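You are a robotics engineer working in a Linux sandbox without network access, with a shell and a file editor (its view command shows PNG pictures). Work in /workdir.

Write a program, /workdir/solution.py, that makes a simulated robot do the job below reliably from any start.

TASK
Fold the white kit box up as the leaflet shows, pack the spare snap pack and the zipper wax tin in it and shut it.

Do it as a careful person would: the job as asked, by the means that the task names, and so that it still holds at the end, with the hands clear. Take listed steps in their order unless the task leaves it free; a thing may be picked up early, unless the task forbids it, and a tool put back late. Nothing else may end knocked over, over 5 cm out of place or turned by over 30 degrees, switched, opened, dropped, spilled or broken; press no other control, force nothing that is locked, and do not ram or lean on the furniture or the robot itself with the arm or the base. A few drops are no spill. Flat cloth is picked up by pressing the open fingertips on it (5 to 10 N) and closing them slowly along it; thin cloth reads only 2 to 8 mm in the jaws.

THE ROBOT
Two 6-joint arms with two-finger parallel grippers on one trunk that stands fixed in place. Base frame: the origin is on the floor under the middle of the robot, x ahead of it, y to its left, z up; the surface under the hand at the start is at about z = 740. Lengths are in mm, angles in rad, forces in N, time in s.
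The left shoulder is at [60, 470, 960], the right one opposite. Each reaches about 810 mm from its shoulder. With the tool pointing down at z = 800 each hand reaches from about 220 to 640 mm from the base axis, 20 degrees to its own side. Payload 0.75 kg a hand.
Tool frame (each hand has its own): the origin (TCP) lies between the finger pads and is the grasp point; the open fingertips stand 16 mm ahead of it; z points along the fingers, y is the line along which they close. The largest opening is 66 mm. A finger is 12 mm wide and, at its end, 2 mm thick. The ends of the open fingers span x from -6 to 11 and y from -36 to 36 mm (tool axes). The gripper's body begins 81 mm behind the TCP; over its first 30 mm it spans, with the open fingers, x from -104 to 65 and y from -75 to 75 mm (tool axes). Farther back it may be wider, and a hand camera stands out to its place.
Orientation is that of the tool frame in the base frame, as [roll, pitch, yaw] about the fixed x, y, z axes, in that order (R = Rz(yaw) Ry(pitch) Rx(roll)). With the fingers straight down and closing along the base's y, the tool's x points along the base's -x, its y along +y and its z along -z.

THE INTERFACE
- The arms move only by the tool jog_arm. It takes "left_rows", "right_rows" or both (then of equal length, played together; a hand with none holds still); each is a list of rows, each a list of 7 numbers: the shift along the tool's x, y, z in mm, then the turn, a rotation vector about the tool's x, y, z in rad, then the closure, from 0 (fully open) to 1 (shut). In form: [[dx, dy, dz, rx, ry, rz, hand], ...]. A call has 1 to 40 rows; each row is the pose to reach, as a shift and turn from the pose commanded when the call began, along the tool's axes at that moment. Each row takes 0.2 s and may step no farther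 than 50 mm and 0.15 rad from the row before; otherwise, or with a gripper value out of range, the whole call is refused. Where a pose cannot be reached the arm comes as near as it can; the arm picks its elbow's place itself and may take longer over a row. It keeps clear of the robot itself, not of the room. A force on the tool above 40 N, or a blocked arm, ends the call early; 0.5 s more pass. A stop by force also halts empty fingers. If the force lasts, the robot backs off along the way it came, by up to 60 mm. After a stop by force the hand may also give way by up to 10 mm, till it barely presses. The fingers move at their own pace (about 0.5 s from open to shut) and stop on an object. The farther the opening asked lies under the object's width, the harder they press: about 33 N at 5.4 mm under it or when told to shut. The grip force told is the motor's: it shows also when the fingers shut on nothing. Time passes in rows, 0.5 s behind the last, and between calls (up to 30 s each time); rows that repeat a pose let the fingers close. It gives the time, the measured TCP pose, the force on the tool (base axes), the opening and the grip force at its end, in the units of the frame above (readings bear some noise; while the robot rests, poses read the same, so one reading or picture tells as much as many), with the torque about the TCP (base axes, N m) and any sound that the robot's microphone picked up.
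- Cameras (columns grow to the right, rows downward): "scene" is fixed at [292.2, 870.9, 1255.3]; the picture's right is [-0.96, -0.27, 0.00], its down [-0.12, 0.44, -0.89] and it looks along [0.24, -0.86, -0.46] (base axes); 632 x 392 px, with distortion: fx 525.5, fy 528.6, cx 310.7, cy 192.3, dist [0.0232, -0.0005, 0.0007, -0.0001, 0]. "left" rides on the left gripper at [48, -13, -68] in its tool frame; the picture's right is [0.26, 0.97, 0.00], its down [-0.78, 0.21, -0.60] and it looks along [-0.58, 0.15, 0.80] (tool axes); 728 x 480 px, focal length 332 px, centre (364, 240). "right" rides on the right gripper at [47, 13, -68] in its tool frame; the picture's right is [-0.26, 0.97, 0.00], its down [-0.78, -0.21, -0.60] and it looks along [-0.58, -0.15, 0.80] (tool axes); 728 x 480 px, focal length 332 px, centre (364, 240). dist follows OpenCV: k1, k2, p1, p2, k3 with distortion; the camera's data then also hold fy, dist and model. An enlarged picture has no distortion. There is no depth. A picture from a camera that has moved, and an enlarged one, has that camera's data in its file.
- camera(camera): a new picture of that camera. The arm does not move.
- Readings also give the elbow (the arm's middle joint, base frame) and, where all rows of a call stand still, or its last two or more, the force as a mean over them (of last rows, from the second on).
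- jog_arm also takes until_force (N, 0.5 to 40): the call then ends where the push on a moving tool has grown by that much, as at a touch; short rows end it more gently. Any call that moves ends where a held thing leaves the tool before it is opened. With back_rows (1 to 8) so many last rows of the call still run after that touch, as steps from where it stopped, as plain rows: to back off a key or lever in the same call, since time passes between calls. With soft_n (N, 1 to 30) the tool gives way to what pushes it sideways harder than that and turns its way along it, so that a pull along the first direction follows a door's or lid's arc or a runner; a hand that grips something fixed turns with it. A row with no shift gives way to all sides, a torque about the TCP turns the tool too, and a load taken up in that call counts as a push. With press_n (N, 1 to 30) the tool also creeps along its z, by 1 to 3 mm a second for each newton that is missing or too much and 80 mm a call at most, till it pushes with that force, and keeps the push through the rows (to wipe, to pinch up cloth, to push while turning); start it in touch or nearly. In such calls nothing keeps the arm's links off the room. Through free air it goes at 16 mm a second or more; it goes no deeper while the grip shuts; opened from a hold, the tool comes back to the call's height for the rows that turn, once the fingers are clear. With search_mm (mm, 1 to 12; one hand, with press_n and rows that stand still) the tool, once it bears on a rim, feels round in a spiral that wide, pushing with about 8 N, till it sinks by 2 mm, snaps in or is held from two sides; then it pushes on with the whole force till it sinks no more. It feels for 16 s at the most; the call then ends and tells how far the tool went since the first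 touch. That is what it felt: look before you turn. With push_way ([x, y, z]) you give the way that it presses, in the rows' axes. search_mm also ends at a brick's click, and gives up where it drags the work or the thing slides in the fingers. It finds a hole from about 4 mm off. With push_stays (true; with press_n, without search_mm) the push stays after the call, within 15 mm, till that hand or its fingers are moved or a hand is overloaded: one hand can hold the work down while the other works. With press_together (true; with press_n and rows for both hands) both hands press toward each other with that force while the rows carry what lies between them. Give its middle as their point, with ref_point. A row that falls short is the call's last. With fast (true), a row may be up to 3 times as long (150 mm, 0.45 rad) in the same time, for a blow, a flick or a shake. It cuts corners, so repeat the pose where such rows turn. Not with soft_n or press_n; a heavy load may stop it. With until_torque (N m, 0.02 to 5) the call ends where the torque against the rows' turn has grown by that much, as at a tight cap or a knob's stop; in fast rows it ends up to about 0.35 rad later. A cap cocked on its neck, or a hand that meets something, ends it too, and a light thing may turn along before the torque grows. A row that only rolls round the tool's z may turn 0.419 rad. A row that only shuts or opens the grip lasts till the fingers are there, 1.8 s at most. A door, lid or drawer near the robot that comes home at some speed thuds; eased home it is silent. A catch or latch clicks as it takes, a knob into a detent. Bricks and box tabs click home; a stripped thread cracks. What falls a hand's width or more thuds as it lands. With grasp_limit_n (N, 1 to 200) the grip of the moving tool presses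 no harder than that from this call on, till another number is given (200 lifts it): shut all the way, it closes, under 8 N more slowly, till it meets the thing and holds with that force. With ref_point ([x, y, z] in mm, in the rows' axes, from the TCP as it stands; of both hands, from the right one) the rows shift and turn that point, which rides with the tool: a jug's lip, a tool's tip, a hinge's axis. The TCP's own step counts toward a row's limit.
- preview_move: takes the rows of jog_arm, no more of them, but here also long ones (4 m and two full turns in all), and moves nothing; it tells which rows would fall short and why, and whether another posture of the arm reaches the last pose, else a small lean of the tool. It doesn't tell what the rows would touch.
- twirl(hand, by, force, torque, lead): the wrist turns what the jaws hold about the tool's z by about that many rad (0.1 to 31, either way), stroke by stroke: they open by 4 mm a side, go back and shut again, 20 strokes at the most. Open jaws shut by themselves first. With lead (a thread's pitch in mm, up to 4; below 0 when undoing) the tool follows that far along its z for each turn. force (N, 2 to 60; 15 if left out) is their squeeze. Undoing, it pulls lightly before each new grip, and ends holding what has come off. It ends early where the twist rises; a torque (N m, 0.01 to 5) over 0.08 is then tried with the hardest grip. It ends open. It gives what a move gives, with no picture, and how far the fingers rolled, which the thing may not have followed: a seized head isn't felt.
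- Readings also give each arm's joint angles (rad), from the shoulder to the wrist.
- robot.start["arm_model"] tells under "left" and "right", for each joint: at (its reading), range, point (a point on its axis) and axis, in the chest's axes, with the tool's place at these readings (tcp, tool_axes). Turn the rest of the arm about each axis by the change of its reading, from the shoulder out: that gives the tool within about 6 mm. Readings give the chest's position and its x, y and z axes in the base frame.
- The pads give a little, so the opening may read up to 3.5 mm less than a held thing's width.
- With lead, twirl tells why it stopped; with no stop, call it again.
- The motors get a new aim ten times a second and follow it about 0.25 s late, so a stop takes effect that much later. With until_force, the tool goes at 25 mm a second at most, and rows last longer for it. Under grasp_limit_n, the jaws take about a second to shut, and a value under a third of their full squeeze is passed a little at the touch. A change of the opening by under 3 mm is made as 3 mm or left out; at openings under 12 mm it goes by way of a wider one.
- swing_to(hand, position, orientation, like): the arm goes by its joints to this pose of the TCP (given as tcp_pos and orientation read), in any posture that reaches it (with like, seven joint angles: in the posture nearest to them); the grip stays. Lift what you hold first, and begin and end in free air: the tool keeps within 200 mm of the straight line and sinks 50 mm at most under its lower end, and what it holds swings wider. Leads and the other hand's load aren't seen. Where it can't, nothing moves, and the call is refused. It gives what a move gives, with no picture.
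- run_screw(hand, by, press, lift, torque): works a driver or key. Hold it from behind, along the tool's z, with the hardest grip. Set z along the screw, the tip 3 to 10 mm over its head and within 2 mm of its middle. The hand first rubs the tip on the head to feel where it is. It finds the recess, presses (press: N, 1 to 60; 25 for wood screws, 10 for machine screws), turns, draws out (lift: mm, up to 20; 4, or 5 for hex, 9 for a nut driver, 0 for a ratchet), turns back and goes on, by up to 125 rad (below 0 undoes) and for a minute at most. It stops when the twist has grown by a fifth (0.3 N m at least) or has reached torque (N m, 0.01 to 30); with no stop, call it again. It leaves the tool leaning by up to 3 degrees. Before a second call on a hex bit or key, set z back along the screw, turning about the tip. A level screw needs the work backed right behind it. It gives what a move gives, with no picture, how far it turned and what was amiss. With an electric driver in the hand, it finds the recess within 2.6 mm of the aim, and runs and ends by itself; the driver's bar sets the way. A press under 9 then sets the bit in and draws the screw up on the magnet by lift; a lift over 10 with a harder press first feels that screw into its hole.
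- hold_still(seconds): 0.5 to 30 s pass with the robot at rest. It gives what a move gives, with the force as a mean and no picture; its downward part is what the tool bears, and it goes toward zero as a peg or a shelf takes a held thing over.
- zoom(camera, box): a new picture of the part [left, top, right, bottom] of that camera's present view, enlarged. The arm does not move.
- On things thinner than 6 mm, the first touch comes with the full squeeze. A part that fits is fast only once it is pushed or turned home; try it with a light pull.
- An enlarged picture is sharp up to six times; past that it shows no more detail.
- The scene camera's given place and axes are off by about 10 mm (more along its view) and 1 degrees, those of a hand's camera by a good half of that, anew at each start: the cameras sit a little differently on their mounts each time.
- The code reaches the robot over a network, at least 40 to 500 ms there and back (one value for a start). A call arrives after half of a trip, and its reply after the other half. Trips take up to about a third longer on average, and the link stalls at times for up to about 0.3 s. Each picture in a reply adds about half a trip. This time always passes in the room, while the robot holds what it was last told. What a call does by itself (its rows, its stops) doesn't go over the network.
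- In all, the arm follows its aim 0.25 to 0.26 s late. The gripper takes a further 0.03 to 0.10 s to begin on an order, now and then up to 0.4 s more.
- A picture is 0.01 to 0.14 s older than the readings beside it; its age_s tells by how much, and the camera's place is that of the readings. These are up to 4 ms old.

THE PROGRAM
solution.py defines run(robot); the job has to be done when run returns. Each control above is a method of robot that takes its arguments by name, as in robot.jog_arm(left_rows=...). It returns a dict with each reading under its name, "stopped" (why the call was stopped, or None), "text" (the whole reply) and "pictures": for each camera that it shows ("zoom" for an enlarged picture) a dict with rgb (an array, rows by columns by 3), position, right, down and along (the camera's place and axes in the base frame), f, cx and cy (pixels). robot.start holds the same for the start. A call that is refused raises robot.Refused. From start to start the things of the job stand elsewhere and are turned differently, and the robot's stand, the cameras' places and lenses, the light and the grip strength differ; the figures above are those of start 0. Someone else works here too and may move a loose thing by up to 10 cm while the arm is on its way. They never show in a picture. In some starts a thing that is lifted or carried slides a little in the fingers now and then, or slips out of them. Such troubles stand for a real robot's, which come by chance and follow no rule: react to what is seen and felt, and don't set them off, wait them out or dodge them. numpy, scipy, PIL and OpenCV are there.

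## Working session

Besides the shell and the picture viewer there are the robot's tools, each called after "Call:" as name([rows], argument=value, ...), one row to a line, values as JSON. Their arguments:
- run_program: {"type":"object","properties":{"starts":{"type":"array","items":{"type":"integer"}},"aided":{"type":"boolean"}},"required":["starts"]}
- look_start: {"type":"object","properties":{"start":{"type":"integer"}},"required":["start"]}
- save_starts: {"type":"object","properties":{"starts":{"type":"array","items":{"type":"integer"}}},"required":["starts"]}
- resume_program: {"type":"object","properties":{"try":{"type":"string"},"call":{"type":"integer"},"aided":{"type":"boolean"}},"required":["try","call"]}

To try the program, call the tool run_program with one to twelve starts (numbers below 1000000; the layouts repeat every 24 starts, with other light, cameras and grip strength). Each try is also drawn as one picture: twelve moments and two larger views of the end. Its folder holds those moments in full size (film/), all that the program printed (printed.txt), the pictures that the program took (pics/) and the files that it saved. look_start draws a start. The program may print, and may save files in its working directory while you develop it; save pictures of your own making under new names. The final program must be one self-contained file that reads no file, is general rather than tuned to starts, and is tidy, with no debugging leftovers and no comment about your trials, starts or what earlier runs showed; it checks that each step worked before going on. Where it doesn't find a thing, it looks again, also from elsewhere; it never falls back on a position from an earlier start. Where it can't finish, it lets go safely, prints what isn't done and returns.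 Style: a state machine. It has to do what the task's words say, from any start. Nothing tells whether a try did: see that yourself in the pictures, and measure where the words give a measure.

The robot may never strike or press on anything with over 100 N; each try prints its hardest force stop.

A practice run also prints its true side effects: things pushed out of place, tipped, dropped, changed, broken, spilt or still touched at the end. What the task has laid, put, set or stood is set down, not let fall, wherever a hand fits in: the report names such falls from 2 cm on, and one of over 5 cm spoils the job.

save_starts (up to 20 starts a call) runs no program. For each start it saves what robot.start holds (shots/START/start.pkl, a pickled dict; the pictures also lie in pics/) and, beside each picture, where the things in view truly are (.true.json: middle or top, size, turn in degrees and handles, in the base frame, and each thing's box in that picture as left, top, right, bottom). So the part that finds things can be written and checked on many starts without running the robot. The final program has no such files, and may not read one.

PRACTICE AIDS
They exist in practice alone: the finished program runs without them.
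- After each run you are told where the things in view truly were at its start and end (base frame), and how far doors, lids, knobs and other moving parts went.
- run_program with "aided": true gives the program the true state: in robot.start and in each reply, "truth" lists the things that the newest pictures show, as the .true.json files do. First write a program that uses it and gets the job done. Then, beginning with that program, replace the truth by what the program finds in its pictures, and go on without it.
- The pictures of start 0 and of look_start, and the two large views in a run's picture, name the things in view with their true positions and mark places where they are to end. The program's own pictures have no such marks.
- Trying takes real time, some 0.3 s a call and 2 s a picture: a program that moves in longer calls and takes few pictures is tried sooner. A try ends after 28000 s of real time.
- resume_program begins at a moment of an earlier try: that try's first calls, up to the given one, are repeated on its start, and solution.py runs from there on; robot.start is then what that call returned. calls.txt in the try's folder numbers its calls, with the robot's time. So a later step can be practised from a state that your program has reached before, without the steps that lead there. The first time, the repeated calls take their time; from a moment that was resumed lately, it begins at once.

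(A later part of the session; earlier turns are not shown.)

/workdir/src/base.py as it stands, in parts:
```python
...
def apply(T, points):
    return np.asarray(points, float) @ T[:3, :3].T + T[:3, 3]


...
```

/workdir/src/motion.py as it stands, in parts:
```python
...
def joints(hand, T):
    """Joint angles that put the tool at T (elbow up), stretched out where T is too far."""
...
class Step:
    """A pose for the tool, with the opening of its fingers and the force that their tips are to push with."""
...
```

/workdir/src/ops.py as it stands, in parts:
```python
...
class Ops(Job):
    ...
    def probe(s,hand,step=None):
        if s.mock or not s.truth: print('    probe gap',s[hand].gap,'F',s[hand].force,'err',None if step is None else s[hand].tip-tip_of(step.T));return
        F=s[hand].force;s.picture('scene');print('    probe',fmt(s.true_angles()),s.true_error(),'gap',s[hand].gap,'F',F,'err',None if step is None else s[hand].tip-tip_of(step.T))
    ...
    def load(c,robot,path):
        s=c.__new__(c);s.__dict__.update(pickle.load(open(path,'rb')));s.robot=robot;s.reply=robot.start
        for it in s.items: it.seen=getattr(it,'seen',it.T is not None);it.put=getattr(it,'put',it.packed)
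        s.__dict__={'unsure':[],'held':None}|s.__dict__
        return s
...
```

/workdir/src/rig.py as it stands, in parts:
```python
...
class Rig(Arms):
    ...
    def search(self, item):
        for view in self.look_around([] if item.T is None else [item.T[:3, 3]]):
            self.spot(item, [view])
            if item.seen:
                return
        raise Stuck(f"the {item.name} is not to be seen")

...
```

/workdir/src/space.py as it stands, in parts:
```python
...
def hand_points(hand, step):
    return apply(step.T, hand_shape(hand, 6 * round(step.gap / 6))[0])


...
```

```bash
cd /workdir && cat src/base.py src/space.py src/motion.py
```

```text
import copy
import math
import numpy as np
import cv2
from scipy.spatial.transform import Rotation

X, Y, Z = np.eye(3)
RAD = math.pi / 180


class Stuck(Exception):
    """A step cannot be done, or did not work."""


class Crowded(Stuck):
    """There is no room for a step."""


class GiveUp(Exception):
    """A step has failed too often."""


def unit(v):
    v = np.asarray(v, float)
    return v / np.linalg.norm(v)


def rot(vector):
    return cv2.Rodrigues(np.asarray(vector, float))[0]


def rotvec(matrix):
    axis = np.array([matrix[2, 1] - matrix[1, 2], matrix[0, 2] - matrix[2, 0], matrix[1, 0] - matrix[0, 1]]) / 2
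    sine, cosine = np.linalg.norm(axis), (np.trace(matrix) - 1) / 2
    if cosine < -0.99:
        return Rotation.from_matrix(matrix).as_rotvec()
    return axis * (math.atan2(sine, cosine) / sine) if sine > 1e-12 else axis


def pose(R=None, p=(0, 0, 0)):
    T = np.eye(4)
    if R is not None:
        T[:3, :3] = R
    T[:3, 3] = p
    return T


def inv(T):
    return pose(T[:3, :3].T, -T[:3, :3].T @ T[:3, 3])


def apply(T, points):
    return np.asarray(points, float) @ T[:3, :3].T + T[:3, 3]


def turn_about(point, vector):
    R = rot(vector)
    return pose(R, np.asarray(point, float) - R @ np.asarray(point, float))


def blend(A, B, t):
    return pose(A[:3, :3] @ rot(t * rotvec(A[:3, :3].T @ B[:3, :3])), (1 - t) * A[:3, 3] + t * B[:3, 3])


def axes(z, x=None, y=None):
    z = unit(z)
    if x is not None:
        x = unit(np.asarray(x, float) - z * (z @ x))
        return np.column_stack([x, np.cross(z, x), z])
    y = unit(np.asarray(y, float) - z * (z @ y))
    return np.column_stack([np.cross(y, z), y, z])


def wrap(a):
    return (a + math.pi) % (2 * math.pi) - math.pi
from calib import *
from scipy.spatial import ConvexHull
import functools, itertools
# ---8<---
# ---------------------------------------------------------------- the hands' shape and the room they need

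STAND = (188.0, 842.0)


def block(*spans):
    return np.array(list(itertools.product(*spans)), float)


def thinned(points, cell):
    return points[np.unique(np.round(points / cell), axis=0, return_index=True)[1]]


@functools.cache
def hand_shape(hand, gap):
    """A hand as convex parts, in its tool frame: points on their surface, and the planes of each."""
    finger = np.vstack([block(x, y, [TIP - depth]) for depth, x, y in (
        (0, (-3, 8), (0, 2)), (62, (-26, 30), (4.5, 26)), (72, (-26, 30), (5, 27.5)), (97, (-18, 22), (6, 27.5)))])
    eye = MOUNT[hand][1, 3]
    parts = [(finger + Y * gap / 2) * [1, s, 1] for s in (-1, 1)] + [
        block((-20, 22), (-75, 75), (-103, -75)), block((-35, 35), (-45, 45), (-104, -96)),
        block((40, 66), (eye - 13, eye + 13), (-90, -63)), block((-38, 25), (-28, 28), (-230, -104)),
        np.vstack([block((-108, -60), (-22, 22), (-135, -90)), block((-60, -20), (-12, 12), (-150, -125))])]
    points, planes = [], []
    for part in parts:
        hull = ConvexHull(part)
        planes.append(np.unique(hull.equations.round(4), axis=0).astype("f4"))
        for a, b, c in part[hull.simplices]:
            n = int(max(map(np.linalg.norm, (b - a, c - a, c - b))) / 8) + 1
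            points += [a + (b - a) * i / n + (c - a) * j / n for i in range(n + 1) for j in range(n + 1 - i)]
    return np.vstack(parts + [thinned(np.array(points), 10)]), planes


def hand_points(hand, step):
    return apply(step.T, hand_shape(hand, 6 * round(step.gap / 6))[0])


def clearance(hand, step, points):
    """About how far the points are from the hand, up to 40 mm."""
    T = inv(step.T).astype("f4")
    x, y, z = points = T[:3, :3] @ points.T.astype("f4") + T[:3, 3:]
    points = points[:, (np.abs(x + 20) < 130) & (np.abs(y) < 115) & (np.abs(z + 105) < 165)]
    parts = hand_shape(hand, 6 * round(step.gap / 6))[1]
    return float(min((planes[:, :3] @ points + planes[:, 3:]).max(0).min(initial=40) for planes in parts))


def arm_line(hand, step):
    """Points on the middle line of the forearm and the wrist."""
    _, points, T = chain(hand, joints(hand, step.T))
    return np.vstack([np.linspace(points[2], points[4], 10), np.linspace(points[4], apply(T, -110 * Z), 4)])


class Sweep:
    """The room that an arm passes through, and other points for the other arm to keep away from."""

    def __init__(self, hand, steps, *others):
        self.hand = OTHER[hand]
        steps = steps[:1] + between({hand: steps}, 20, 0.2)[hand]
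        self.points = np.vstack([thinned(np.vstack([hand_points(hand, step) for step in steps]), 9), *others])
        self.line = thinned(np.vstack([arm_line(hand, step) for step in steps]), 15)

    def leaves(self, step):
        """The room that is left to the other arm at a step."""
        apart = np.linalg.norm(arm_line(self.hand, step)[:, None] - self.line, axis=-1).min()
        return min(apart - 100, clearance(self.hand, step, self.points))


def panel_points(name):
    corners, lengths, along, _ = SIDES[name]
    rim = [corner + t * d for corner, length, t in zip(corners, lengths, along) for d in np.arange(0, length, 5)]
    face = grid(*(np.arange(low + 5, high, 10) for low, high in zip(corners.min(0), corners.max(0))), 0).reshape(-1, 3)
    return np.vstack([lift(rim), face[within(name, face)]])


PANEL_POINTS = {name: panel_points(name) for name in PANELS}


def card_points(box, without=()):
    return np.vstack([apply(T, PANEL_POINTS[name]) for name, T in box.frames().items() if name not in without])


def standing(box, without=()):
    """Points on the parts of the box that rise from the table."""
    points = card_points(box, without)
    return points[points[:, 2] > TABLE + 8]


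def pointing(heading, pitch, roll):
    """The tool's axes when it points along the heading, pitch degrees downward; at roll 0 its camera is underneath."""
    return rot(Z * heading * RAD) @ rot(Y * (90 + pitch) * RAD) @ rot(Z * roll * RAD)


def holding(R, local, point):
    """The pose with axes R that brings a point of the tool to a point in the room."""
    return pose(R, np.asarray(point, float) - R @ np.asarray(local, float))


def fingertip(R, point):
    """The shut fingers, resting with their lowest corner at the point's height."""
    low = (block((-3, 8), (-2, 2), [0]) @ R.T)
    return Step(holding(R, TIP * Z + R.T @ low[low[:, 2] < low[:, 2].min() + 0.6].mean(0), point), 0.0)


def blade(R, point, behind, gap=OPEN):
    """The open hand with the tip of one finger at the point: the one that lies toward behind."""
    return Step(holding(R, [2.5, math.copysign(gap / 2 + 1, R[:, 1] @ behind), TIP], point), gap)


def heading_of(vector):
    return math.atan2(vector[1], vector[0]) / RAD
from base import *
# ---8<---
# ---------------------------------------------------------------- arms

HANDS = ("left", "right")
OTHER = {"left": "right", "right": "left"}
SHOULDER = {"left": np.array([60.0, 470, 960]), "right": np.array([60.0, -470, 960])}
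UPPER_ARM, FOREARM, WRIST, ELBOW_OFFSET = 305.9, 300.0, 199.8, 0.1965
JOINT_LOW = np.array([-3.05, -1.7, 0.035, -3.05, -1.833, -3.05])
JOINT_HIGH = np.array([3.05, 1.222, 3.107, 3.05, 2.199, 3.05])
STIFFNESS = np.array([43, 265, 227, 10, 37, 10]) * 1000.0
TIP = 16.0
OPEN = 66.0


def joints(hand, T):
    """Joint angles that put the tool at T (elbow up), stretched out where T is too far."""
    R = T[:3, :3]
    w = T[:3, 3] - WRIST * R[:, 2] - SHOULDER[hand]
    azimuth, radius = math.atan2(w[1], w[0]), math.hypot(w[0], w[1])
    d = min(max(math.hypot(radius, w[2]), 50), UPPER_ARM + FOREARM - 1e-6)
    bend = math.acos((d * d - UPPER_ARM ** 2 - FOREARM ** 2) / (2 * UPPER_ARM * FOREARM))
    lean = math.atan2(radius, w[2]) - math.atan2(FOREARM * math.sin(bend), UPPER_ARM + FOREARM * math.cos(bend))
    M = (rot(Z * azimuth) @ rot(Y * (lean + bend))).T @ R
    return np.array([azimuth, lean - ELBOW_OFFSET, bend + ELBOW_OFFSET, math.atan2(M[1, 2], M[0, 2]),
                     math.acos(min(max(M[2, 2], -1), 1)), math.atan2(M[2, 1], -M[2, 0])])


def chain(hand, q):
    """The axis of each joint, a point on it, and the tool's pose."""
    links = (0 * Z, rot(Y * ELBOW_OFFSET) @ Z * UPPER_ARM, FOREARM * Z, 0 * Z, 0 * Z, WRIST * Z)
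    R, p, directions, points = np.eye(3), SHOULDER[hand], [], []
    for angle, axis, link in zip(q, (Z, Y, Y, Z, Y, Z), links):
        directions.append(R @ axis)
        points.append(p)
        R = R @ rot(axis * angle)
        p = p + R @ link
    return np.array(directions), np.array(points), pose(R, p)


def forward(hand, q):
    return chain(hand, q)[2]


def tip_of(T):
    return apply(T, TIP * Z)


def trailing(hand, T):
    """How far each joint trails its command by friction, when turning forward and when turning back."""
    radius = np.linalg.norm((T[:3, 3] - SHOULDER[hand])[:2])
    return (np.array([-3.5, 2, -2.5, -5, -4.5, -5]) / 1000,
            np.array([3.2, 6.7 + 0.072 * radius, 15.3, 5, 5, 5]) / 1000)


class Step:
    """A pose for the tool, with the opening of its fingers and the force that their tips are to push with."""

    def __init__(self, T, gap=None, push=(0, 0, 0)):
        self.T, self.gap, self.push = T, gap, np.array(push, float)

    def toward(self, other, t):
        return Step(blend(self.T, other.T, t), (1 - t) * self.gap + t * other.gap, (1 - t) * self.push + t * other.push)

    def shifted(self, shift):
        return Step(pose(p=shift) @ self.T, self.gap)


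class Arm:
    """Keeps track of one arm's command and leads it by the offsets, friction and softness of its joints."""

    def __init__(self, hand, reading):
        self.hand = hand
        self.offset = np.zeros(6)
        self.read(reading)
        self.aim = Step(self.told, self.gap)
        self.push = np.zeros(3)

    def read(self, reading):
        R = Rotation.from_euler("xyz", reading[self.hand + "_orientation"]).as_matrix()
        self.told = pose(R, reading[self.hand + "_tcp_pos"])
        self.q = joints(self.hand, self.told)
        self.gap = reading[self.hand + "_finger_gap"]
        self.force = np.array(reading[self.hand + "_ft_force"], float)

    @property
    def now(self):
        return forward(self.hand, self.q + self.offset)

    @property
    def tip(self):
        return tip_of(self.now)

    @property
    def step(self):
        return Step(self.now, self.aim.gap, self.push)

    def spare(self, T):
        """How far (rad) the arm is at T from its nearest limit or dead point; negative if T is out of reach."""
        q = joints(self.hand, T)
        told = q - self.offset
        return min((told - JOINT_LOW).min() - 0.08, (JOINT_HIGH - told).min() - 0.08, min(q[4], told[4]) - 0.2,
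                   min(q[2], told[2]) - ELBOW_OFFSET - 0.2)

    def loaded(self, step):
        """The joint readings that the motors have to aim at for a step, friction aside."""
        q = joints(self.hand, step.T)
        if step.push.any():
            directions, points, _ = chain(self.hand, q)
            q = q + np.cross(directions, tip_of(step.T) - points) @ step.push / STIFFNESS
        return q - self.offset

    def lead(self, steps):
        """Commands that make the tool pass through the steps."""
        last = self.loaded(self.step)
        lag = wrap(last - joints(self.hand, self.aim.T))
        self.way = np.zeros(6)
        commands = []
        for step in steps:
            q = self.loaded(step)
            change = wrap(q - last)
            moved = np.abs(change) > 0.0015
            self.way[moved] = np.sign(change[moved])
            last = np.where(moved, q, last)
            ahead, back = trailing(self.hand, step.T)
            lag = np.where(self.way > 0, ahead, np.where(self.way < 0, back, lag))
            commands.append(Step(forward(self.hand, q - lag), step.gap))
        self.push = steps[-1].push
        return commands

    def relearn(self):
        """After a move through free air, the reading tells where the command must lie."""
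        ahead, back = trailing(self.hand, self.told)
        lag = np.clip(wrap(self.q - joints(self.hand, self.aim.T)), ahead, back)
        lag = np.where(self.way > 0, ahead, np.where(self.way < 0, back, lag))
        self.aim = Step(forward(self.hand, self.q - lag), self.aim.gap)


def between(paths, mm, rad):
    """Fills in equally long lists of steps so that no hand goes farther than mm or rad at a time."""
    filled = {hand: [] for hand in paths}
    for i in range(1, len(next(iter(paths.values())))):
        count = 1
        for path in paths.values():
            a, b = path[i - 1], path[i]
            D = inv(a.T) @ b.T
            count = max(count, math.ceil(np.linalg.norm(D[:3, 3]) / mm), math.ceil(np.linalg.norm(b.push - a.push) / 4),
                        math.ceil(np.linalg.norm(rotvec(D[:3, :3])) / rad))
        for hand, path in paths.items():
            filled[hand] += [path[i - 1].toward(path[i], (k + 1) / count) for k in range(count)]
    return filled


class Arms:
    def __init__(self, robot):
        self.robot = robot
        self.arm = {hand: Arm(hand, robot.start) for hand in HANDS}
        self.clicks = 0
        self.take(robot.start)

    def __getitem__(self, hand):
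        return self.arm[hand]

    def take(self, reply):
        self.reply = reply
        self.clicks += sum(line.count("click") for line in reply.get("text", "").splitlines() if line.startswith("heard"))
        for hand, arm in self.arm.items():
            if hand + "_tcp_pos" in reply:
                arm.read(reply)
        return reply

    def send(self, commands, **options):
        """Plays commands; returns False if the robot stopped early or fell short."""
        commands = between({hand: [self[hand].aim] + path for hand, path in commands.items()}, 48, 0.145)
        for first in range(0, len(next(iter(commands.values()))), 40):
            rows = {}
            for hand, path in commands.items():
                rows[hand + "_rows"] = []
                for step in path[first:first + 40]:
                    D = inv(self[hand].aim.T) @ step.T
                    row = [*D[:3, 3], *rotvec(D[:3, :3]), np.clip(1 - step.gap / OPEN, 0, 1)]
                    rows[hand + "_rows"].append([float(value) for value in row])
            self.take(self.robot.jog_arm(**rows, **options))
            for hand, path in commands.items():
                self[hand].aim = path[:first + 40][-1]
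            if self.reply["stopped"] or "out of reach" in self.reply["text"]:
                for hand in commands:
                    self[hand].aim, self[hand].push = Step(self[hand].told, self[hand].aim.gap), np.zeros(3)
                return False
        return True

    def move(self, speed, free=False, **paths):
        """Moves the tools through their lists of steps, at speed in mm/s; free says that they end touching nothing."""
        paths = {hand: [self[hand].step] + path for hand, path in paths.items()}
        wanted = between(paths, speed * 0.2, min(0.12, 0.02 + speed * 0.001))
        done = self.send({hand: self[hand].lead(path) for hand, path in wanted.items()})
        if done and free:
            for hand in paths:
                self[hand].relearn()
        return done

    def place(self, speed, within=1.5, **paths):
        """A move through free air that is corrected until the fingertips are read at their goal."""
        done = self.move(speed, True, **paths)
        for _ in range(2):
            paths = {hand: path[-1:] for hand, path in paths.items()
                     if np.linalg.norm(self[hand].tip - tip_of(path[-1].T)) > within}
            if not done or not paths:
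                break
            done = self.move(speed, True, **paths)
        return done

    def grip(self, hand, gap, **options):
        return self.send({hand: [Step(self[hand].aim.T, gap)]}, **options)

    def wait(self, seconds):
        self.take(self.robot.hold_still(seconds=seconds))
```

```bash
cd /workdir && cat src/job.py; cat src/room.py src/things.py
```

```text
from pack import *
from collections import Counter
# ---8<---
# ---------------------------------------------------------------- the job

# For each kind of panel: how far it is turned, for how many seconds, how far at most, where it should come to rest, and where at least.
BENDS = {"side": (158, 6, 168, 88.5, 85), "front": (92, 3, 92, 45, 28), "wing": (168, 5, 176, 97, 92),
         "flap": (120, 2, 135, 60, 48), "back": (97, 4, 100, 40, 28)}
ATTEMPTS = 5
# The states that do the job, in their order, and what each does.
STEPS = {"survey": "finding the box", "sides": "raising the sides", "ears": "turning the ears in", "front": "raising the front wall",
         "roll": "rolling the front wall in", "lock": "locking its tabs", "wings": "folding the lid's wings",
         "flap": "folding the lid's flap", "back": "raising the back wall", "pack": "packing the snap pack and the tin",
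         "lower": "lowering the lid", "tuck": "tucking the flap in", "shut": "pressing the lid shut"}


class Job(Packer):
    """The state machine. Each state does one thing, looks at the result, and names the state to go on with."""

    def __init__(self, robot):
        super().__init__(robot)
        self.tops = {name: bend[0] for name, bend in BENDS.items()}
        self.attempts = Counter()
        self.state = "survey"

    def attempt(self, what):
        self.attempts[what] += 1
        if self.attempts[what] > ATTEMPTS:
            raise GiveUp(f"{what} did not work")

    def bend(self, *names):
        """Folds the first of the panels that does not stand high enough yet; tells whether there was one."""
        _, seconds, most, rest, least = BENDS[kind(names[0])]
        for name in names:
            if self.box.angles[name] < least:
                self.attempt(f"folding {name}")
                self.turn_up(name, self.tops[kind(name)], seconds, rest)
                self.look()
                if self.box.angles[name] > 0.7 * rest:
                    self.tops[kind(name)] = min(most, self.tops[kind(name)] + (rest - self.box.angles[name]) / SET)
                return True
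        return False

    def survey(self):
        self.attempt(STEPS["survey"])
        self.calibrate()
        self.look()
        return "sides"

    def sides(self):
        return "sides" if self.bend(("side", -1), ("side", 1)) else "ears"

    def ears(self):
        for s, w in itertools.product((-1, 1), (1, -1)):
            if self.box.angles["ear", s, w] < 65:
                self.attempt(f"folding {'ear', s, w}")
                self.fold_ear(s, w)
                self.look()
                return "ears"
        return "front"

    def front(self):
        return "front" if self.bend("front") else "roll"

    def roll(self):
        self.attempt(STEPS["roll"])
        self.roll_front()
        return "lock" if self.stays_rolled() else "roll"

    def stays_rolled(self):
        self.box = self.box.bent(ROLLED)
        self.unsure = ["front"] if self.clicks >= 2 else ["front", "top", "inner"]
        self.look()
        if rolled := self.box.angles["front"] > 80 and self.curl() > 150:
            self.box = self.box.bent(ROLLED)
        return rolled

    def lock(self):
        """Presses the tabs home. If their clicks are not heard, it presses over each and looks whether the wall stays rolled."""
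        self.attempt(STEPS["lock"])
        for across in (0, 47, -47):
            self.lock_tabs(across)
            if self.clicks >= 2:
                break
        return "wings" if self.stays_rolled() else "roll"

    def wings(self):
        return "wings" if self.bend(("wing", -1), ("wing", 1)) else "flap"

    def flap(self):
        return "flap" if self.bend("flap") else "back"

    def back(self):
        return "back" if self.bend("back") else "pack"

    def pack(self):
        for item in self.items:
            if not item.seen:
                self.search(item)
            item.packed = item.put and self.lies_inside(item)
        if not any(item.packed for item in self.items):
            self.arrange(lambda rig: rig.plan_shut(), *STATIONS["lid"])
        if not (left := [item for item in self.items if not item.packed]):
            return "lower"
        item = min(left, key=lambda item: (not self.can_transfer(item, self.places_inside(item)), self.room.depth(item.T[:3, 3])))
        if not self.can_transfer(item, self.places_inside(item)):
            self.arrange(lambda rig: rig.plan_fetch(item, rig.places_inside(item)), *STATIONS["lid"])
        self.shift(item, self.places_inside(item))
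        return "pack"

    def can_transfer(self, item, places):
        return bool(self.imagine(self.box, lambda rig: rig.plan_transfer(item, places)))

    def shift(self, item, places):
        """Takes a thing to one of the places, or draws it nearer if it lies too far off for that."""
        if self.can_transfer(item, places):
            self.attempt(f"taking the {item.name}")
            self.transfer(item, places)
        else:
            self.attempt(f"drawing the {item.name} nearer")
            self.fetch(item, places)
        self.look()

    def lower(self):
        self.attempt(STEPS["lower"])
        if self.slope() > 159:
            self.reach_for_lid()
            return "shut"
        self.lower_lid()
        return "tuck"

    def tuck(self):
        self.attempt(STEPS["tuck"])
        self.follow()
        if self.tuck_flap(106 + 3 * self.attempts[STEPS["tuck"]]) and self.flap_inside():
            return "shut"
        self.turn_lid(TUCK_SLOPE - 2, 20, [0])
        return "tuck"

    def shut(self):
        self.press_lid()
        self.wait(3)
        self.look()
        return "done" if self.slope() > 172 else "lower"

    def make_room(self):
        """Sets the things to pack aside, out of the way of the folding."""
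        for item in self.items:
            if not item.seen:
                self.search(item)
        if all(item.put for item in self.items):
            raise Stuck("there is no place on the table where the hands have room for it")
        while loose := [item for item in self.items if not item.put]:
            item = min(loose, key=lambda item: self.room.depth(item.T[:3, 3]))
            self.shift(item, self.places_aside(item))
        return self.state

    def recover(self):
        self.back_off()
        if self.state != "survey":
            self.look()
        return "lower" if self.state in ("tuck", "shut") else self.state

    def back_off(self):
        """Puts back a thing that is still held, lets go of the card, and takes the hands away."""
        if self.held and self.holds_item():
            self.set_down(self.held[2])
        self.held = None
        for hand in HANDS:
            self.grip(hand, min(OPEN, self[hand].gap + 20), grasp_limit_n=200)
        self.park(*HANDS)

    def run(self):
        """Goes from state to state. After a trouble it takes the hands away, looks, and takes the state up again."""
        step = None
        while self.state != "done":
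            try:
                self.state, step = (step or getattr(self, self.state))(), None
            except Crowded:
                step = self.make_room
            except (Stuck, ValueError, self.robot.Refused) as trouble:
                print(f"While {STEPS[self.state]}: {trouble}.")
                self.attempt(f"getting on with {STEPS[self.state]}")
                step = self.recover

    def give_up(self, reason):
        left = list(STEPS.values())[list(STEPS).index(self.state):]
        print(f"Giving up, as {reason}. Not done: {', '.join(left)}.")
        try:
            self.back_off()
        except (Stuck, self.robot.Refused) as trouble:
            print(f"The hands are not clear: {trouble}.")


def run(robot):
    job = Job(robot)
    try:
        job.run()
        print("The box is folded, packed and shut.")
    except GiveUp as reason:
        job.give_up(reason)
from space import *
from scipy import ndimage
# ---8<---
# ---------------------------------------------------------------- the table


def borders(view, box):
    """Where the table's colour ends in a view (rows of x, y, the way to the table, and how pale it is beyond), and where it is."""
    cell = 2.5
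    points = grid(*(box.point(0, 50)[k] + np.arange(-420, 420, cell) for k in (0, 1)), TABLE)
    colours, seen = view.colours(points)
    seen &= points[..., 0] > STAND[0] + 15
    if view.camera in HANDS:
        seen &= colours.max(-1) > 0.33 * view.white
    flat = apply(inv(box.T), points)
    card = np.any([within(name, flat, 6) for name in PANELS], 0)
    logs = np.log(colours + 8)
    look = np.stack([logs[..., 0] - logs[..., 2], logs[..., 0] - logs[..., 1], logs.mean(-1)], -1)
    around = ndimage.binary_dilation(card, iterations=20) & ~card & seen & (colours.max(-1) > 0.33 * view.white)
    if around.sum() < 200:
        return np.empty((0, 5)), points[card]
    unlike = look - np.median(look[around], 0)
    wood = np.exp(-0.5 * ((unlike / [0.2, 0.12, 0.45]) ** 2).sum(-1))
    slopes = np.array([ndimage.gaussian_filter(look / [0.1, 0.06, 0.15], (1, 1, 0), order) for order in ((1, 0, 0), (0, 1, 0))])
    strength = np.linalg.norm(slopes, axis=(0, 3))
    i, j = np.nonzero((strength > 0.35) & ndimage.binary_erosion(seen & ~card, iterations=4))
    way = np.array([ndimage.gaussian_filter(wood, 1.5, order)[i, j] for order in ((1, 0), (0, 1))])
    way /= np.linalg.norm(way, axis=0) + 1e-9

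    def beside(image, cells):
        return map_coordinates(image, np.array([i, j]) + cells * way, order=1)
    crest = (strength[i, j] >= beside(strength, 1)) & (strength[i, j] > beside(strength, -1))
    keep = crest & (beside(wood, 3) > 0.4) & (beside(wood, 3) > beside(wood, -3) + 0.15)
    pale = (beside(unlike[..., 0], -3) < -0.15) & (beside(logs[..., 2], -3) > beside(logs[..., 2], 3) + 0.25)
    return np.column_stack([points[i, j, :2], way.T, pale])[keep], points[card | seen & (wood > 0.4)]


def straight_line(marks, angles, middle, nearest, farthest):
    """The direction across the line that most of the marks lie on, and those marks."""
    best = (np.array([1.0, 0.0]), marks[:0])
    for angle in angles:
        way = np.array([math.cos(angle * RAD), math.sin(angle * RAD)])
        facing = marks[marks[:, 2:4] @ way > 0.9]
        distance = (middle - facing[:, :2]) @ way
        counts, bounds = np.histogram(distance, np.arange(nearest, farthest, 2.0))
        on = np.abs(distance - bounds[np.convolve(counts, [1, 2, 1], "same").argmax()] - 1) < 3
        if on.sum() > len(best[1]):
            best = (way, facing[on])
    return best


class Room:
    """The free strip of the table, between its near edge and whatever stands at its back."""

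    def __init__(self, views, box):
        found, top = zip(*(borders(view, box) for view in views))
        self.top, middle = thinned(np.vstack(top), 10), box.point(0, 50)[:2]
        if not self.find_edge(np.vstack(found), middle, np.arange(-70, 70.1, 0.5), 30):
            raise Stuck("the table's edge is not to be seen")
        # From outside the table its side face shows too, and passes for more of the top.
        from_above = [marks for marks, view in zip(found, views) if self.depth(view.eye[:3, 3]) > -30]
        self.find_edge(np.vstack(from_above + [found[0][:0]]), middle, heading_of(self.inward) + np.arange(-2, 2.1, 0.5), 100)
        marks = np.vstack(found)
        _, at_back = straight_line(marks[marks[:, 4] > 0], heading_of(-self.inward) + np.arange(-12, 13), middle, 110, 400)
        self.back = np.percentile(self.depth(at_back), 3) if len(at_back) > 25 else self.depth(middle) + 250

    def find_edge(self, marks, middle, angles, least):
        way, on_edge = straight_line(marks, angles, middle, 30, 330)
        if len(on_edge) >= least:
            across = np.linalg.svd(on_edge[:, :2] - on_edge[:, :2].mean(0), full_matrices=False)[2][1]
            self.inward = across * np.sign(across @ way)
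            self.edge = (on_edge[:, :2] @ self.inward).mean()
        return len(on_edge) >= least

    def bare(self, point):
        """Whether the table's own top was seen all round the point."""
        return 40 < self.depth(point) < self.back - 40 and (np.linalg.norm(self.top - point, axis=1) < 40).sum() > 44

    def depth(self, points):
        """How far in from the table's edge the points lie."""
        return np.asarray(points)[..., :2] @ self.inward - self.edge
from room import *
# ---8<---
# ---------------------------------------------------------------- the things to pack

THICKNESS = 18.0


class Item:
    """A flat thing to pack. tint weighs a picture's log colours so that its own colour comes to more than 1."""

    def __init__(self, name, length, width, tint, across):
        self.name, self.width, self.tint, self.across = name, width, np.array(tint), across
        self.round = length == width
        turns = np.arange(20) * math.pi / 10
        outline = np.column_stack([np.cos(turns), np.sin(turns)]) if self.round else block((-1, 1), (-1, 1))
        self.corners = np.vstack([lift(outline * [length / 2, width / 2], z) for z in (0, THICKNESS)])
        self.T = None
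        self.seen = self.put = self.packed = False

    def points(self):
        return np.vstack([apply(self.T, self.corners * [scale, scale, 1]) for scale in (1, 0.5)])

    def grasps(self):
        """Poses of the tool in the thing's frame, each with the turns that the thing may then have in the box."""
        for lean, turn in itertools.product((0, 10, -10, 20, -20, 30, -30), range(0, 360, 30 if self.round else 180)):
            yield holding(pointing(turn, 90 + lean, 0), [2.5, 0, TIP], Z * (4 + abs(lean) / 10)), (-turn, 180 - turn)

    def blobs(self, view, room):
        """Places on the table where the view has a patch of the thing's colour that is not too large for it."""
        mask = (np.log(view.smooth + 8) @ self.tint > 1).astype("u1")
        _, _, stats, centres = cv2.connectedComponentsWithStats(cv2.morphologyEx(mask, cv2.MORPH_CLOSE, np.ones((3, 3))))
        for area, centre in zip(stats[1:, cv2.CC_STAT_AREA], centres[1:]):
            ray = view.eye[:3, :3] @ np.r_[(centre - view.centre) / view.focus, 1]
            far = (TABLE + THICKNESS / 2 - view.eye[2, 3]) / min(ray[2], -1e-6)
            point = view.eye[:3, 3] + far * ray
            if 120 < area * (far / view.focus[0]) ** 2 < 7000 and 0 < room.depth(point) < room.back + 150 and abs(point[1]) < 750:
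                yield point[:2]

    def fit(self, view, T, mm=14):
        """The pose near T at which the thing's outline suits the view best, and the share of the outline that is seen."""
        ring = apply(T, lift([(55 * math.cos(a), 55 * math.sin(a)) for a in np.arange(0, 6.28, 0.1)]))
        colours, seen = view.colours(ring[None])
        if seen.sum() < 10:
            return 0.0, T
        unlike = np.log(view.smooth + 8) - np.log(np.median(colours[seen], 0) + 8)
        shade = np.tanh(1.5 * np.linalg.norm(unlike - 0.75 * unlike.mean(-1, keepdims=True), axis=-1))
        shade[(view.hidden > 0) & (np.log(view.smooth + 8) @ self.tint < 0.7) & (view.camera in HANDS)] = np.nan
        scale = view.focus[0] / np.linalg.norm(T[:3, 3] - view.eye[:3, 3])
        prior, gone = np.diag([15, 15, 0.1, 0.001, 0.001, 0.001 if self.round else 0.5]) ** 2, np.zeros(6)
        for reach in [max(3, scale * mm * k) for k in (1, 0.7, 0.5, 0.3, 0.2, 0.15, 0.15)]:
            corners = apply(T, self.corners)
            rim = corners[cv2.convexHull(view.project(corners).astype("f4"), returnPoints=False)[:, 0]]
            pieces = [(a + (b - a) * t, unit(b - a)) for a, b in zip(rim, np.roll(rim, -1, 0))
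                      for t in np.linspace(0, 1, math.ceil(np.linalg.norm(b - a) / 4) + 2)[1:-1]]
            points, along = map(np.array, zip(*pieces))
            _, found, off, worth = find_edges(view, shade, points, along, points - corners.mean(0), reach)
            J = np.hstack([worth, np.cross(points - T[:3, 3], worth)])
            step, _ = robust_step(J[found], off[found], reach, np.linalg.inv(prior), gone)
            T, gone = nudged(T, step), gone + step
        return (found & (np.abs(off) < max(1, 1.5 * scale))).mean(), T

    def locate(self, view, place, height=0.0):
        """Fits the thing near a place, however it is turned."""
        away, best = unit(place - view.eye[:2, 3]), (0.0, None)
        for farther, turn in itertools.product((0, 16), [0] if self.round else range(0, 180, 30)):
            T = pose(rot(Z * turn * RAD), [*(place + farther * away), TABLE + height])
            best = max(best, self.fit(view, T), key=lambda fit: fit[0])
            if best[0] > 0.9:
                break
        return best


def kit():
    return [Item("spare snap pack", 68, 46, (-2.2, 0, 2.2), -31), Item("zipper wax tin", 50, 50, (0, 1.4, -1.4), 38)]
```

```bash
cd /workdir && cat > t42.py <<'E'
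import sys; sys.path.insert(0,'src')
import pickle,re
from job import *
d=pickle.load(open('runs/072_start14/probe.pkl','rb'))
bad=[];good=[]
for Ts,t in d:
    if 'every row' in t: good+=Ts
    else:
        m=re.search(r'\(row (\d+): ([^;]*);',t); k=int(m.group(1))
        good+=Ts[:k-1]
        if 'body' in m.group(2): bad.append((Ts[k-1],t))
def feat(T):
    p=hand_points('left',Step(T,OPEN))-SHOULDER['left']
    r=np.linalg.norm(p[:,:2],axis=1); i=r.argmin()
    w=apply(T,-WRIST*Z)-SHOULDER['left']
    return r[i],p[i,2]+960,p[i,0]+60,p[i,1]+470,np.linalg.norm(w[:2]),w[2]+960,np.linalg.norm(p,axis=1).min(),np.degrees(joints('left',T)[2])
for T,t in bad: print(np.round(feat(T)),np.round(inv(T)@np.r_[0,0,0,1])[:0],t[30:190])
F=np.array([feat(T) for T in good]);print(len(F))
print(np.round(F[np.argsort(F[:,0])[:25]]))
print(np.round(F[np.argsort(F[:,6])[:15]]))
E
python t42.py; grep -n "robot's body" -r runs/071*/ | head
```

```text
[ 86. 853. 146. 476. 198. 961. 107. 153.] [] w 10, 11 (row 10: the arm would meet the robot's body; short by 28.0 mm and 0.175 rad; no clear posture reaches the last pose from here; it does with the tool t
[  68.  918.  126.  485.  129. 1062.   72.  160.] [] w 8, 9 (row 8: the arm would meet the robot's body; short by 23.0 mm and 0.07 rad; no clear posture reaches the last pose from here)
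[  99.  886.  158.  462.  177. 1008.  109.  156.] [] w 11, 12 (row 11: the arm would meet the robot's body; short by 5.0 mm and 0.052 rad; no clear posture reaches the last pose from here; it does with the tool tu
[  75.  940.  132.  489.  183. 1007.   77.  155.] [] w 10, 11 (row 10: the arm would meet the robot's body; short by 7.0 mm and 2.025 rad; no clear posture reaches the last pose from here; it does with the tool tu
[  60. 1029.   83.  526.  109. 1026.   82.  167.] [] w 8, 9 (row 8: the arm would meet the robot's body; short by 3.0 mm and 0.035 rad; no clear posture reaches the last pose from here; it does with the tool turne
[  49. 1087.  108.  479.   86. 1068.   50.  165.] [] w 11, 12 (row 11: the arm would meet the robot's body; short by 12.0 mm and 0.105 rad; no clear posture reaches the last pose from here; it does with the tool t
[147. 843. 204. 501. 189. 950. 149. 155.] [] w 11 (row 11: the arm would meet the robot's body; short by 3.0 mm and 0.017 rad; no clear posture reaches the last pose from here; it does with the tool turned
[  37.  973.   85.  443.  101. 1081.   38.  161.] [] w 13, 14, 15 (row 13: the arm would meet the robot's body; short by 8.0 mm and 0.07 rad; no clear posture reaches the last pose from here)
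[  55.  949.  114.  477.  124. 1053.   56.  162.] [] w 10, 11, 12 (row 10: the arm would meet the robot's body; short by 1.0 mm and 0.506 rad; no clear posture reaches the last pose from here; it does with the too
[  66.  979.  126.  470.  141. 1078.   67.  156.] [] w 15, 16 (row 15: the arm would meet the robot's body; short by 10.0 mm and 0.07 rad; no clear posture reaches the last pose from here)
[  20. 1063.   64.  490.   66. 1050.   64.  170.] [] w 14, 15 (row 14: the arm would meet the robot's body; short by 13.0 mm and 0.052 rad; no clear posture reaches the last pose from here; it does with the tool t
[100. 892. 158. 486. 207. 961. 121. 151.] [] w 11 (row 11: the arm would meet the robot's body; short by 27.0 mm and 0.122 rad; no clear posture reaches the last pose from here; it does with the tool turne
[  87.  937.  147.  471.  153. 1039.   90.  158.] [] w 10, 11 (row 10: the arm would meet the robot's body; short by 3.0 mm and 0.035 rad; no clear posture reaches the last pose from here; it does with the tool tu
[  39.  986.   84.  439.  116. 1087.   39.  158.] [] w 13, 14 (row 13: the arm would meet the robot's body; short by 12.0 mm and 0.07 rad; no clear posture reaches the last pose from here)
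[123. 923. 145. 559. 266. 973. 129. 139.] [] w 9 (row 9: the arm would meet the robot's body; short by 11.0 mm and 3.351 rad; another posture of the arm reaches the last pose)
4473
[[  19. 1163.   77.  478.   58. 1144.   72.  154.]
 [  19. 1163.   77.  478.   58. 1144.   72.  154.]
 [  24. 1014.   84.  467.   75. 1126.   42.  156.]
 [  28. 1191.   78.  449.   66. 1177.   90.  147.]
 [  28. 1191.   78.  449.   66. 1177.   90.  147.]
 [  32. 1019.   89.  457.   85. 1131.   50.  155.]
 [  35. 1076.   75.  501.   80. 1061.   66.  167.]
 [  35. 1100.   84.  445.   74. 1082.   62.  164.]
 [  35. 1100.   84.  445.   74. 1082.   62.  164.]
 [  36. 1172.   95.  476.   75. 1152.   85.  152.]
 [  38. 1027.   93.  489.  123. 1115.   55.  153.]
 [  40. 1141.   97.  455.   79. 1132.   83.  155.]
 [  40. 1141.   97.  455.   79. 1132.   83.  155.]
 [  42. 1193.   83.  435.   80. 1180.  100.  146.]
 [  46. 1096.  106.  477.  103. 1204.  104.  139.]
 [  46. 1124.  103.  453.   94. 1117.   99.  156.]
 [  46. 1124.  103.  453.   94. 1117.   99.  156.]
 [  48. 1061.   92.  434.  153. 1168.  112.  141.]
 [  48. 1055.  102.  493.   83. 1148.   87.  152.]
 [  49.  982.   93.  435.  115. 1089.   50.  158.]
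 [  49. 1031.  100.  499.  129. 1117.   66.  152.]
 [  50. 1079.   93.  432.  141. 1167.   96.  142.]
 [  50. 1088.   88.  511.   95. 1071.   72.  163.]
 [  51.  967.   99.  437.  129. 1093.   51.  156.]
 [  51. 1145.  106.  447.   92. 1138.   94.  153.]]
[[  24. 1014.   84.  467.   75. 1126.   42.  156.]
 [  32. 1019.   89.  457.   85. 1131.   50.  155.]
 [  49.  982.   93.  435.  115. 1089.   50.  158.]
 [  51.  967.   99.  437.  129. 1093.   51.  156.]
 [  38. 1027.   93.  489.  123. 1115.   55.  153.]
 [  35. 1100.   84.  445.   74. 1082.   62.  164.]
 [  35. 1100.   84.  445.   74. 1082.   62.  164.]
 [  60.  987.  120.  467.  122. 1092.   62.  157.]
 [  63.  963.  121.  484.  104. 1080.   63.  161.]
 [  62.  993.  107.  430.  130. 1096.   63.  155.]
 [  64.  972.  107.  426.  142. 1099.   65.  153.]
 [  49. 1031.  100.  499.  129. 1117.   66.  152.]
 [  35. 1076.   75.  501.   80. 1061.   66.  167.]
 [  57. 1084.  117.  467.   96. 1068.   67.  164.]
 [  57. 1084.  117.  467.   96. 1068.   67.  164.]]
runs/071_start110/log.txt:2:  ! 8 ["left hand out of reach, approached as far as the arm can: row 18 (row 18: the arm would meet the robot's body; short by 10.0 mm and 0.0 rad)"]
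runs/071_start110/log.txt:6:  ! 20 ["left hand out of reach, approached as far as the arm can: row 18 (row 18: the arm would meet the robot's body; short by 15.0 mm and 0.017 rad)"]
runs/071_start110/log.txt:10:  ! 32 ["left hand out of reach, approached as far as the arm can: row 18 (row 18: the arm would meet the robot's body; short by 12.0 mm and 0.017 rad)"]
runs/071_start110/log.txt:14:  ! 44 ["left hand out of reach, approached as far as the arm can: row 18 (row 18: the arm would meet the robot's body; short by 14.0 mm and 0.017 rad)"]
runs/071_start110/log.txt:18:  ! 56 ["left hand out of reach, approached as far as the arm can: row 18 (row 18: the arm would meet the robot's body; short by 14.0 mm and 0.017 rad)"]
runs/071_start62/log.txt:2:  ! 16 ["left hand out of reach, approached as far as the arm can: row 5 (row 5: the arm would meet the robot's body; short by 12.0 mm and 0.087 rad)"]
runs/071_start62/log.txt:6:  ! 36 ["left hand out of reach, approached as far as the arm can: row 4 (row 4: the arm would meet the robot's body; short by 5.0 mm and 0.035 rad)"]
runs/071_start62/log.txt:10:  ! 56 ["left hand out of reach, approached as far as the arm can: row 3 (row 3: the arm would meet the robot's body; short by 12.0 mm and 0.087 rad)"]
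runs/071_start62/log.txt:14:  ! 68 ["left hand out of reach, approached as far as the arm can: row 11 (row 11: the arm would meet the robot's body; short by 24.0 mm and 0.087 rad)"]
runs/071_start62/log.txt:18:  ! 88 ["left hand out of reach, approached as far as the arm can: row 4 (row 4: the arm would meet the robot's body; short by 5.0 mm and 0.035 rad)"]
```

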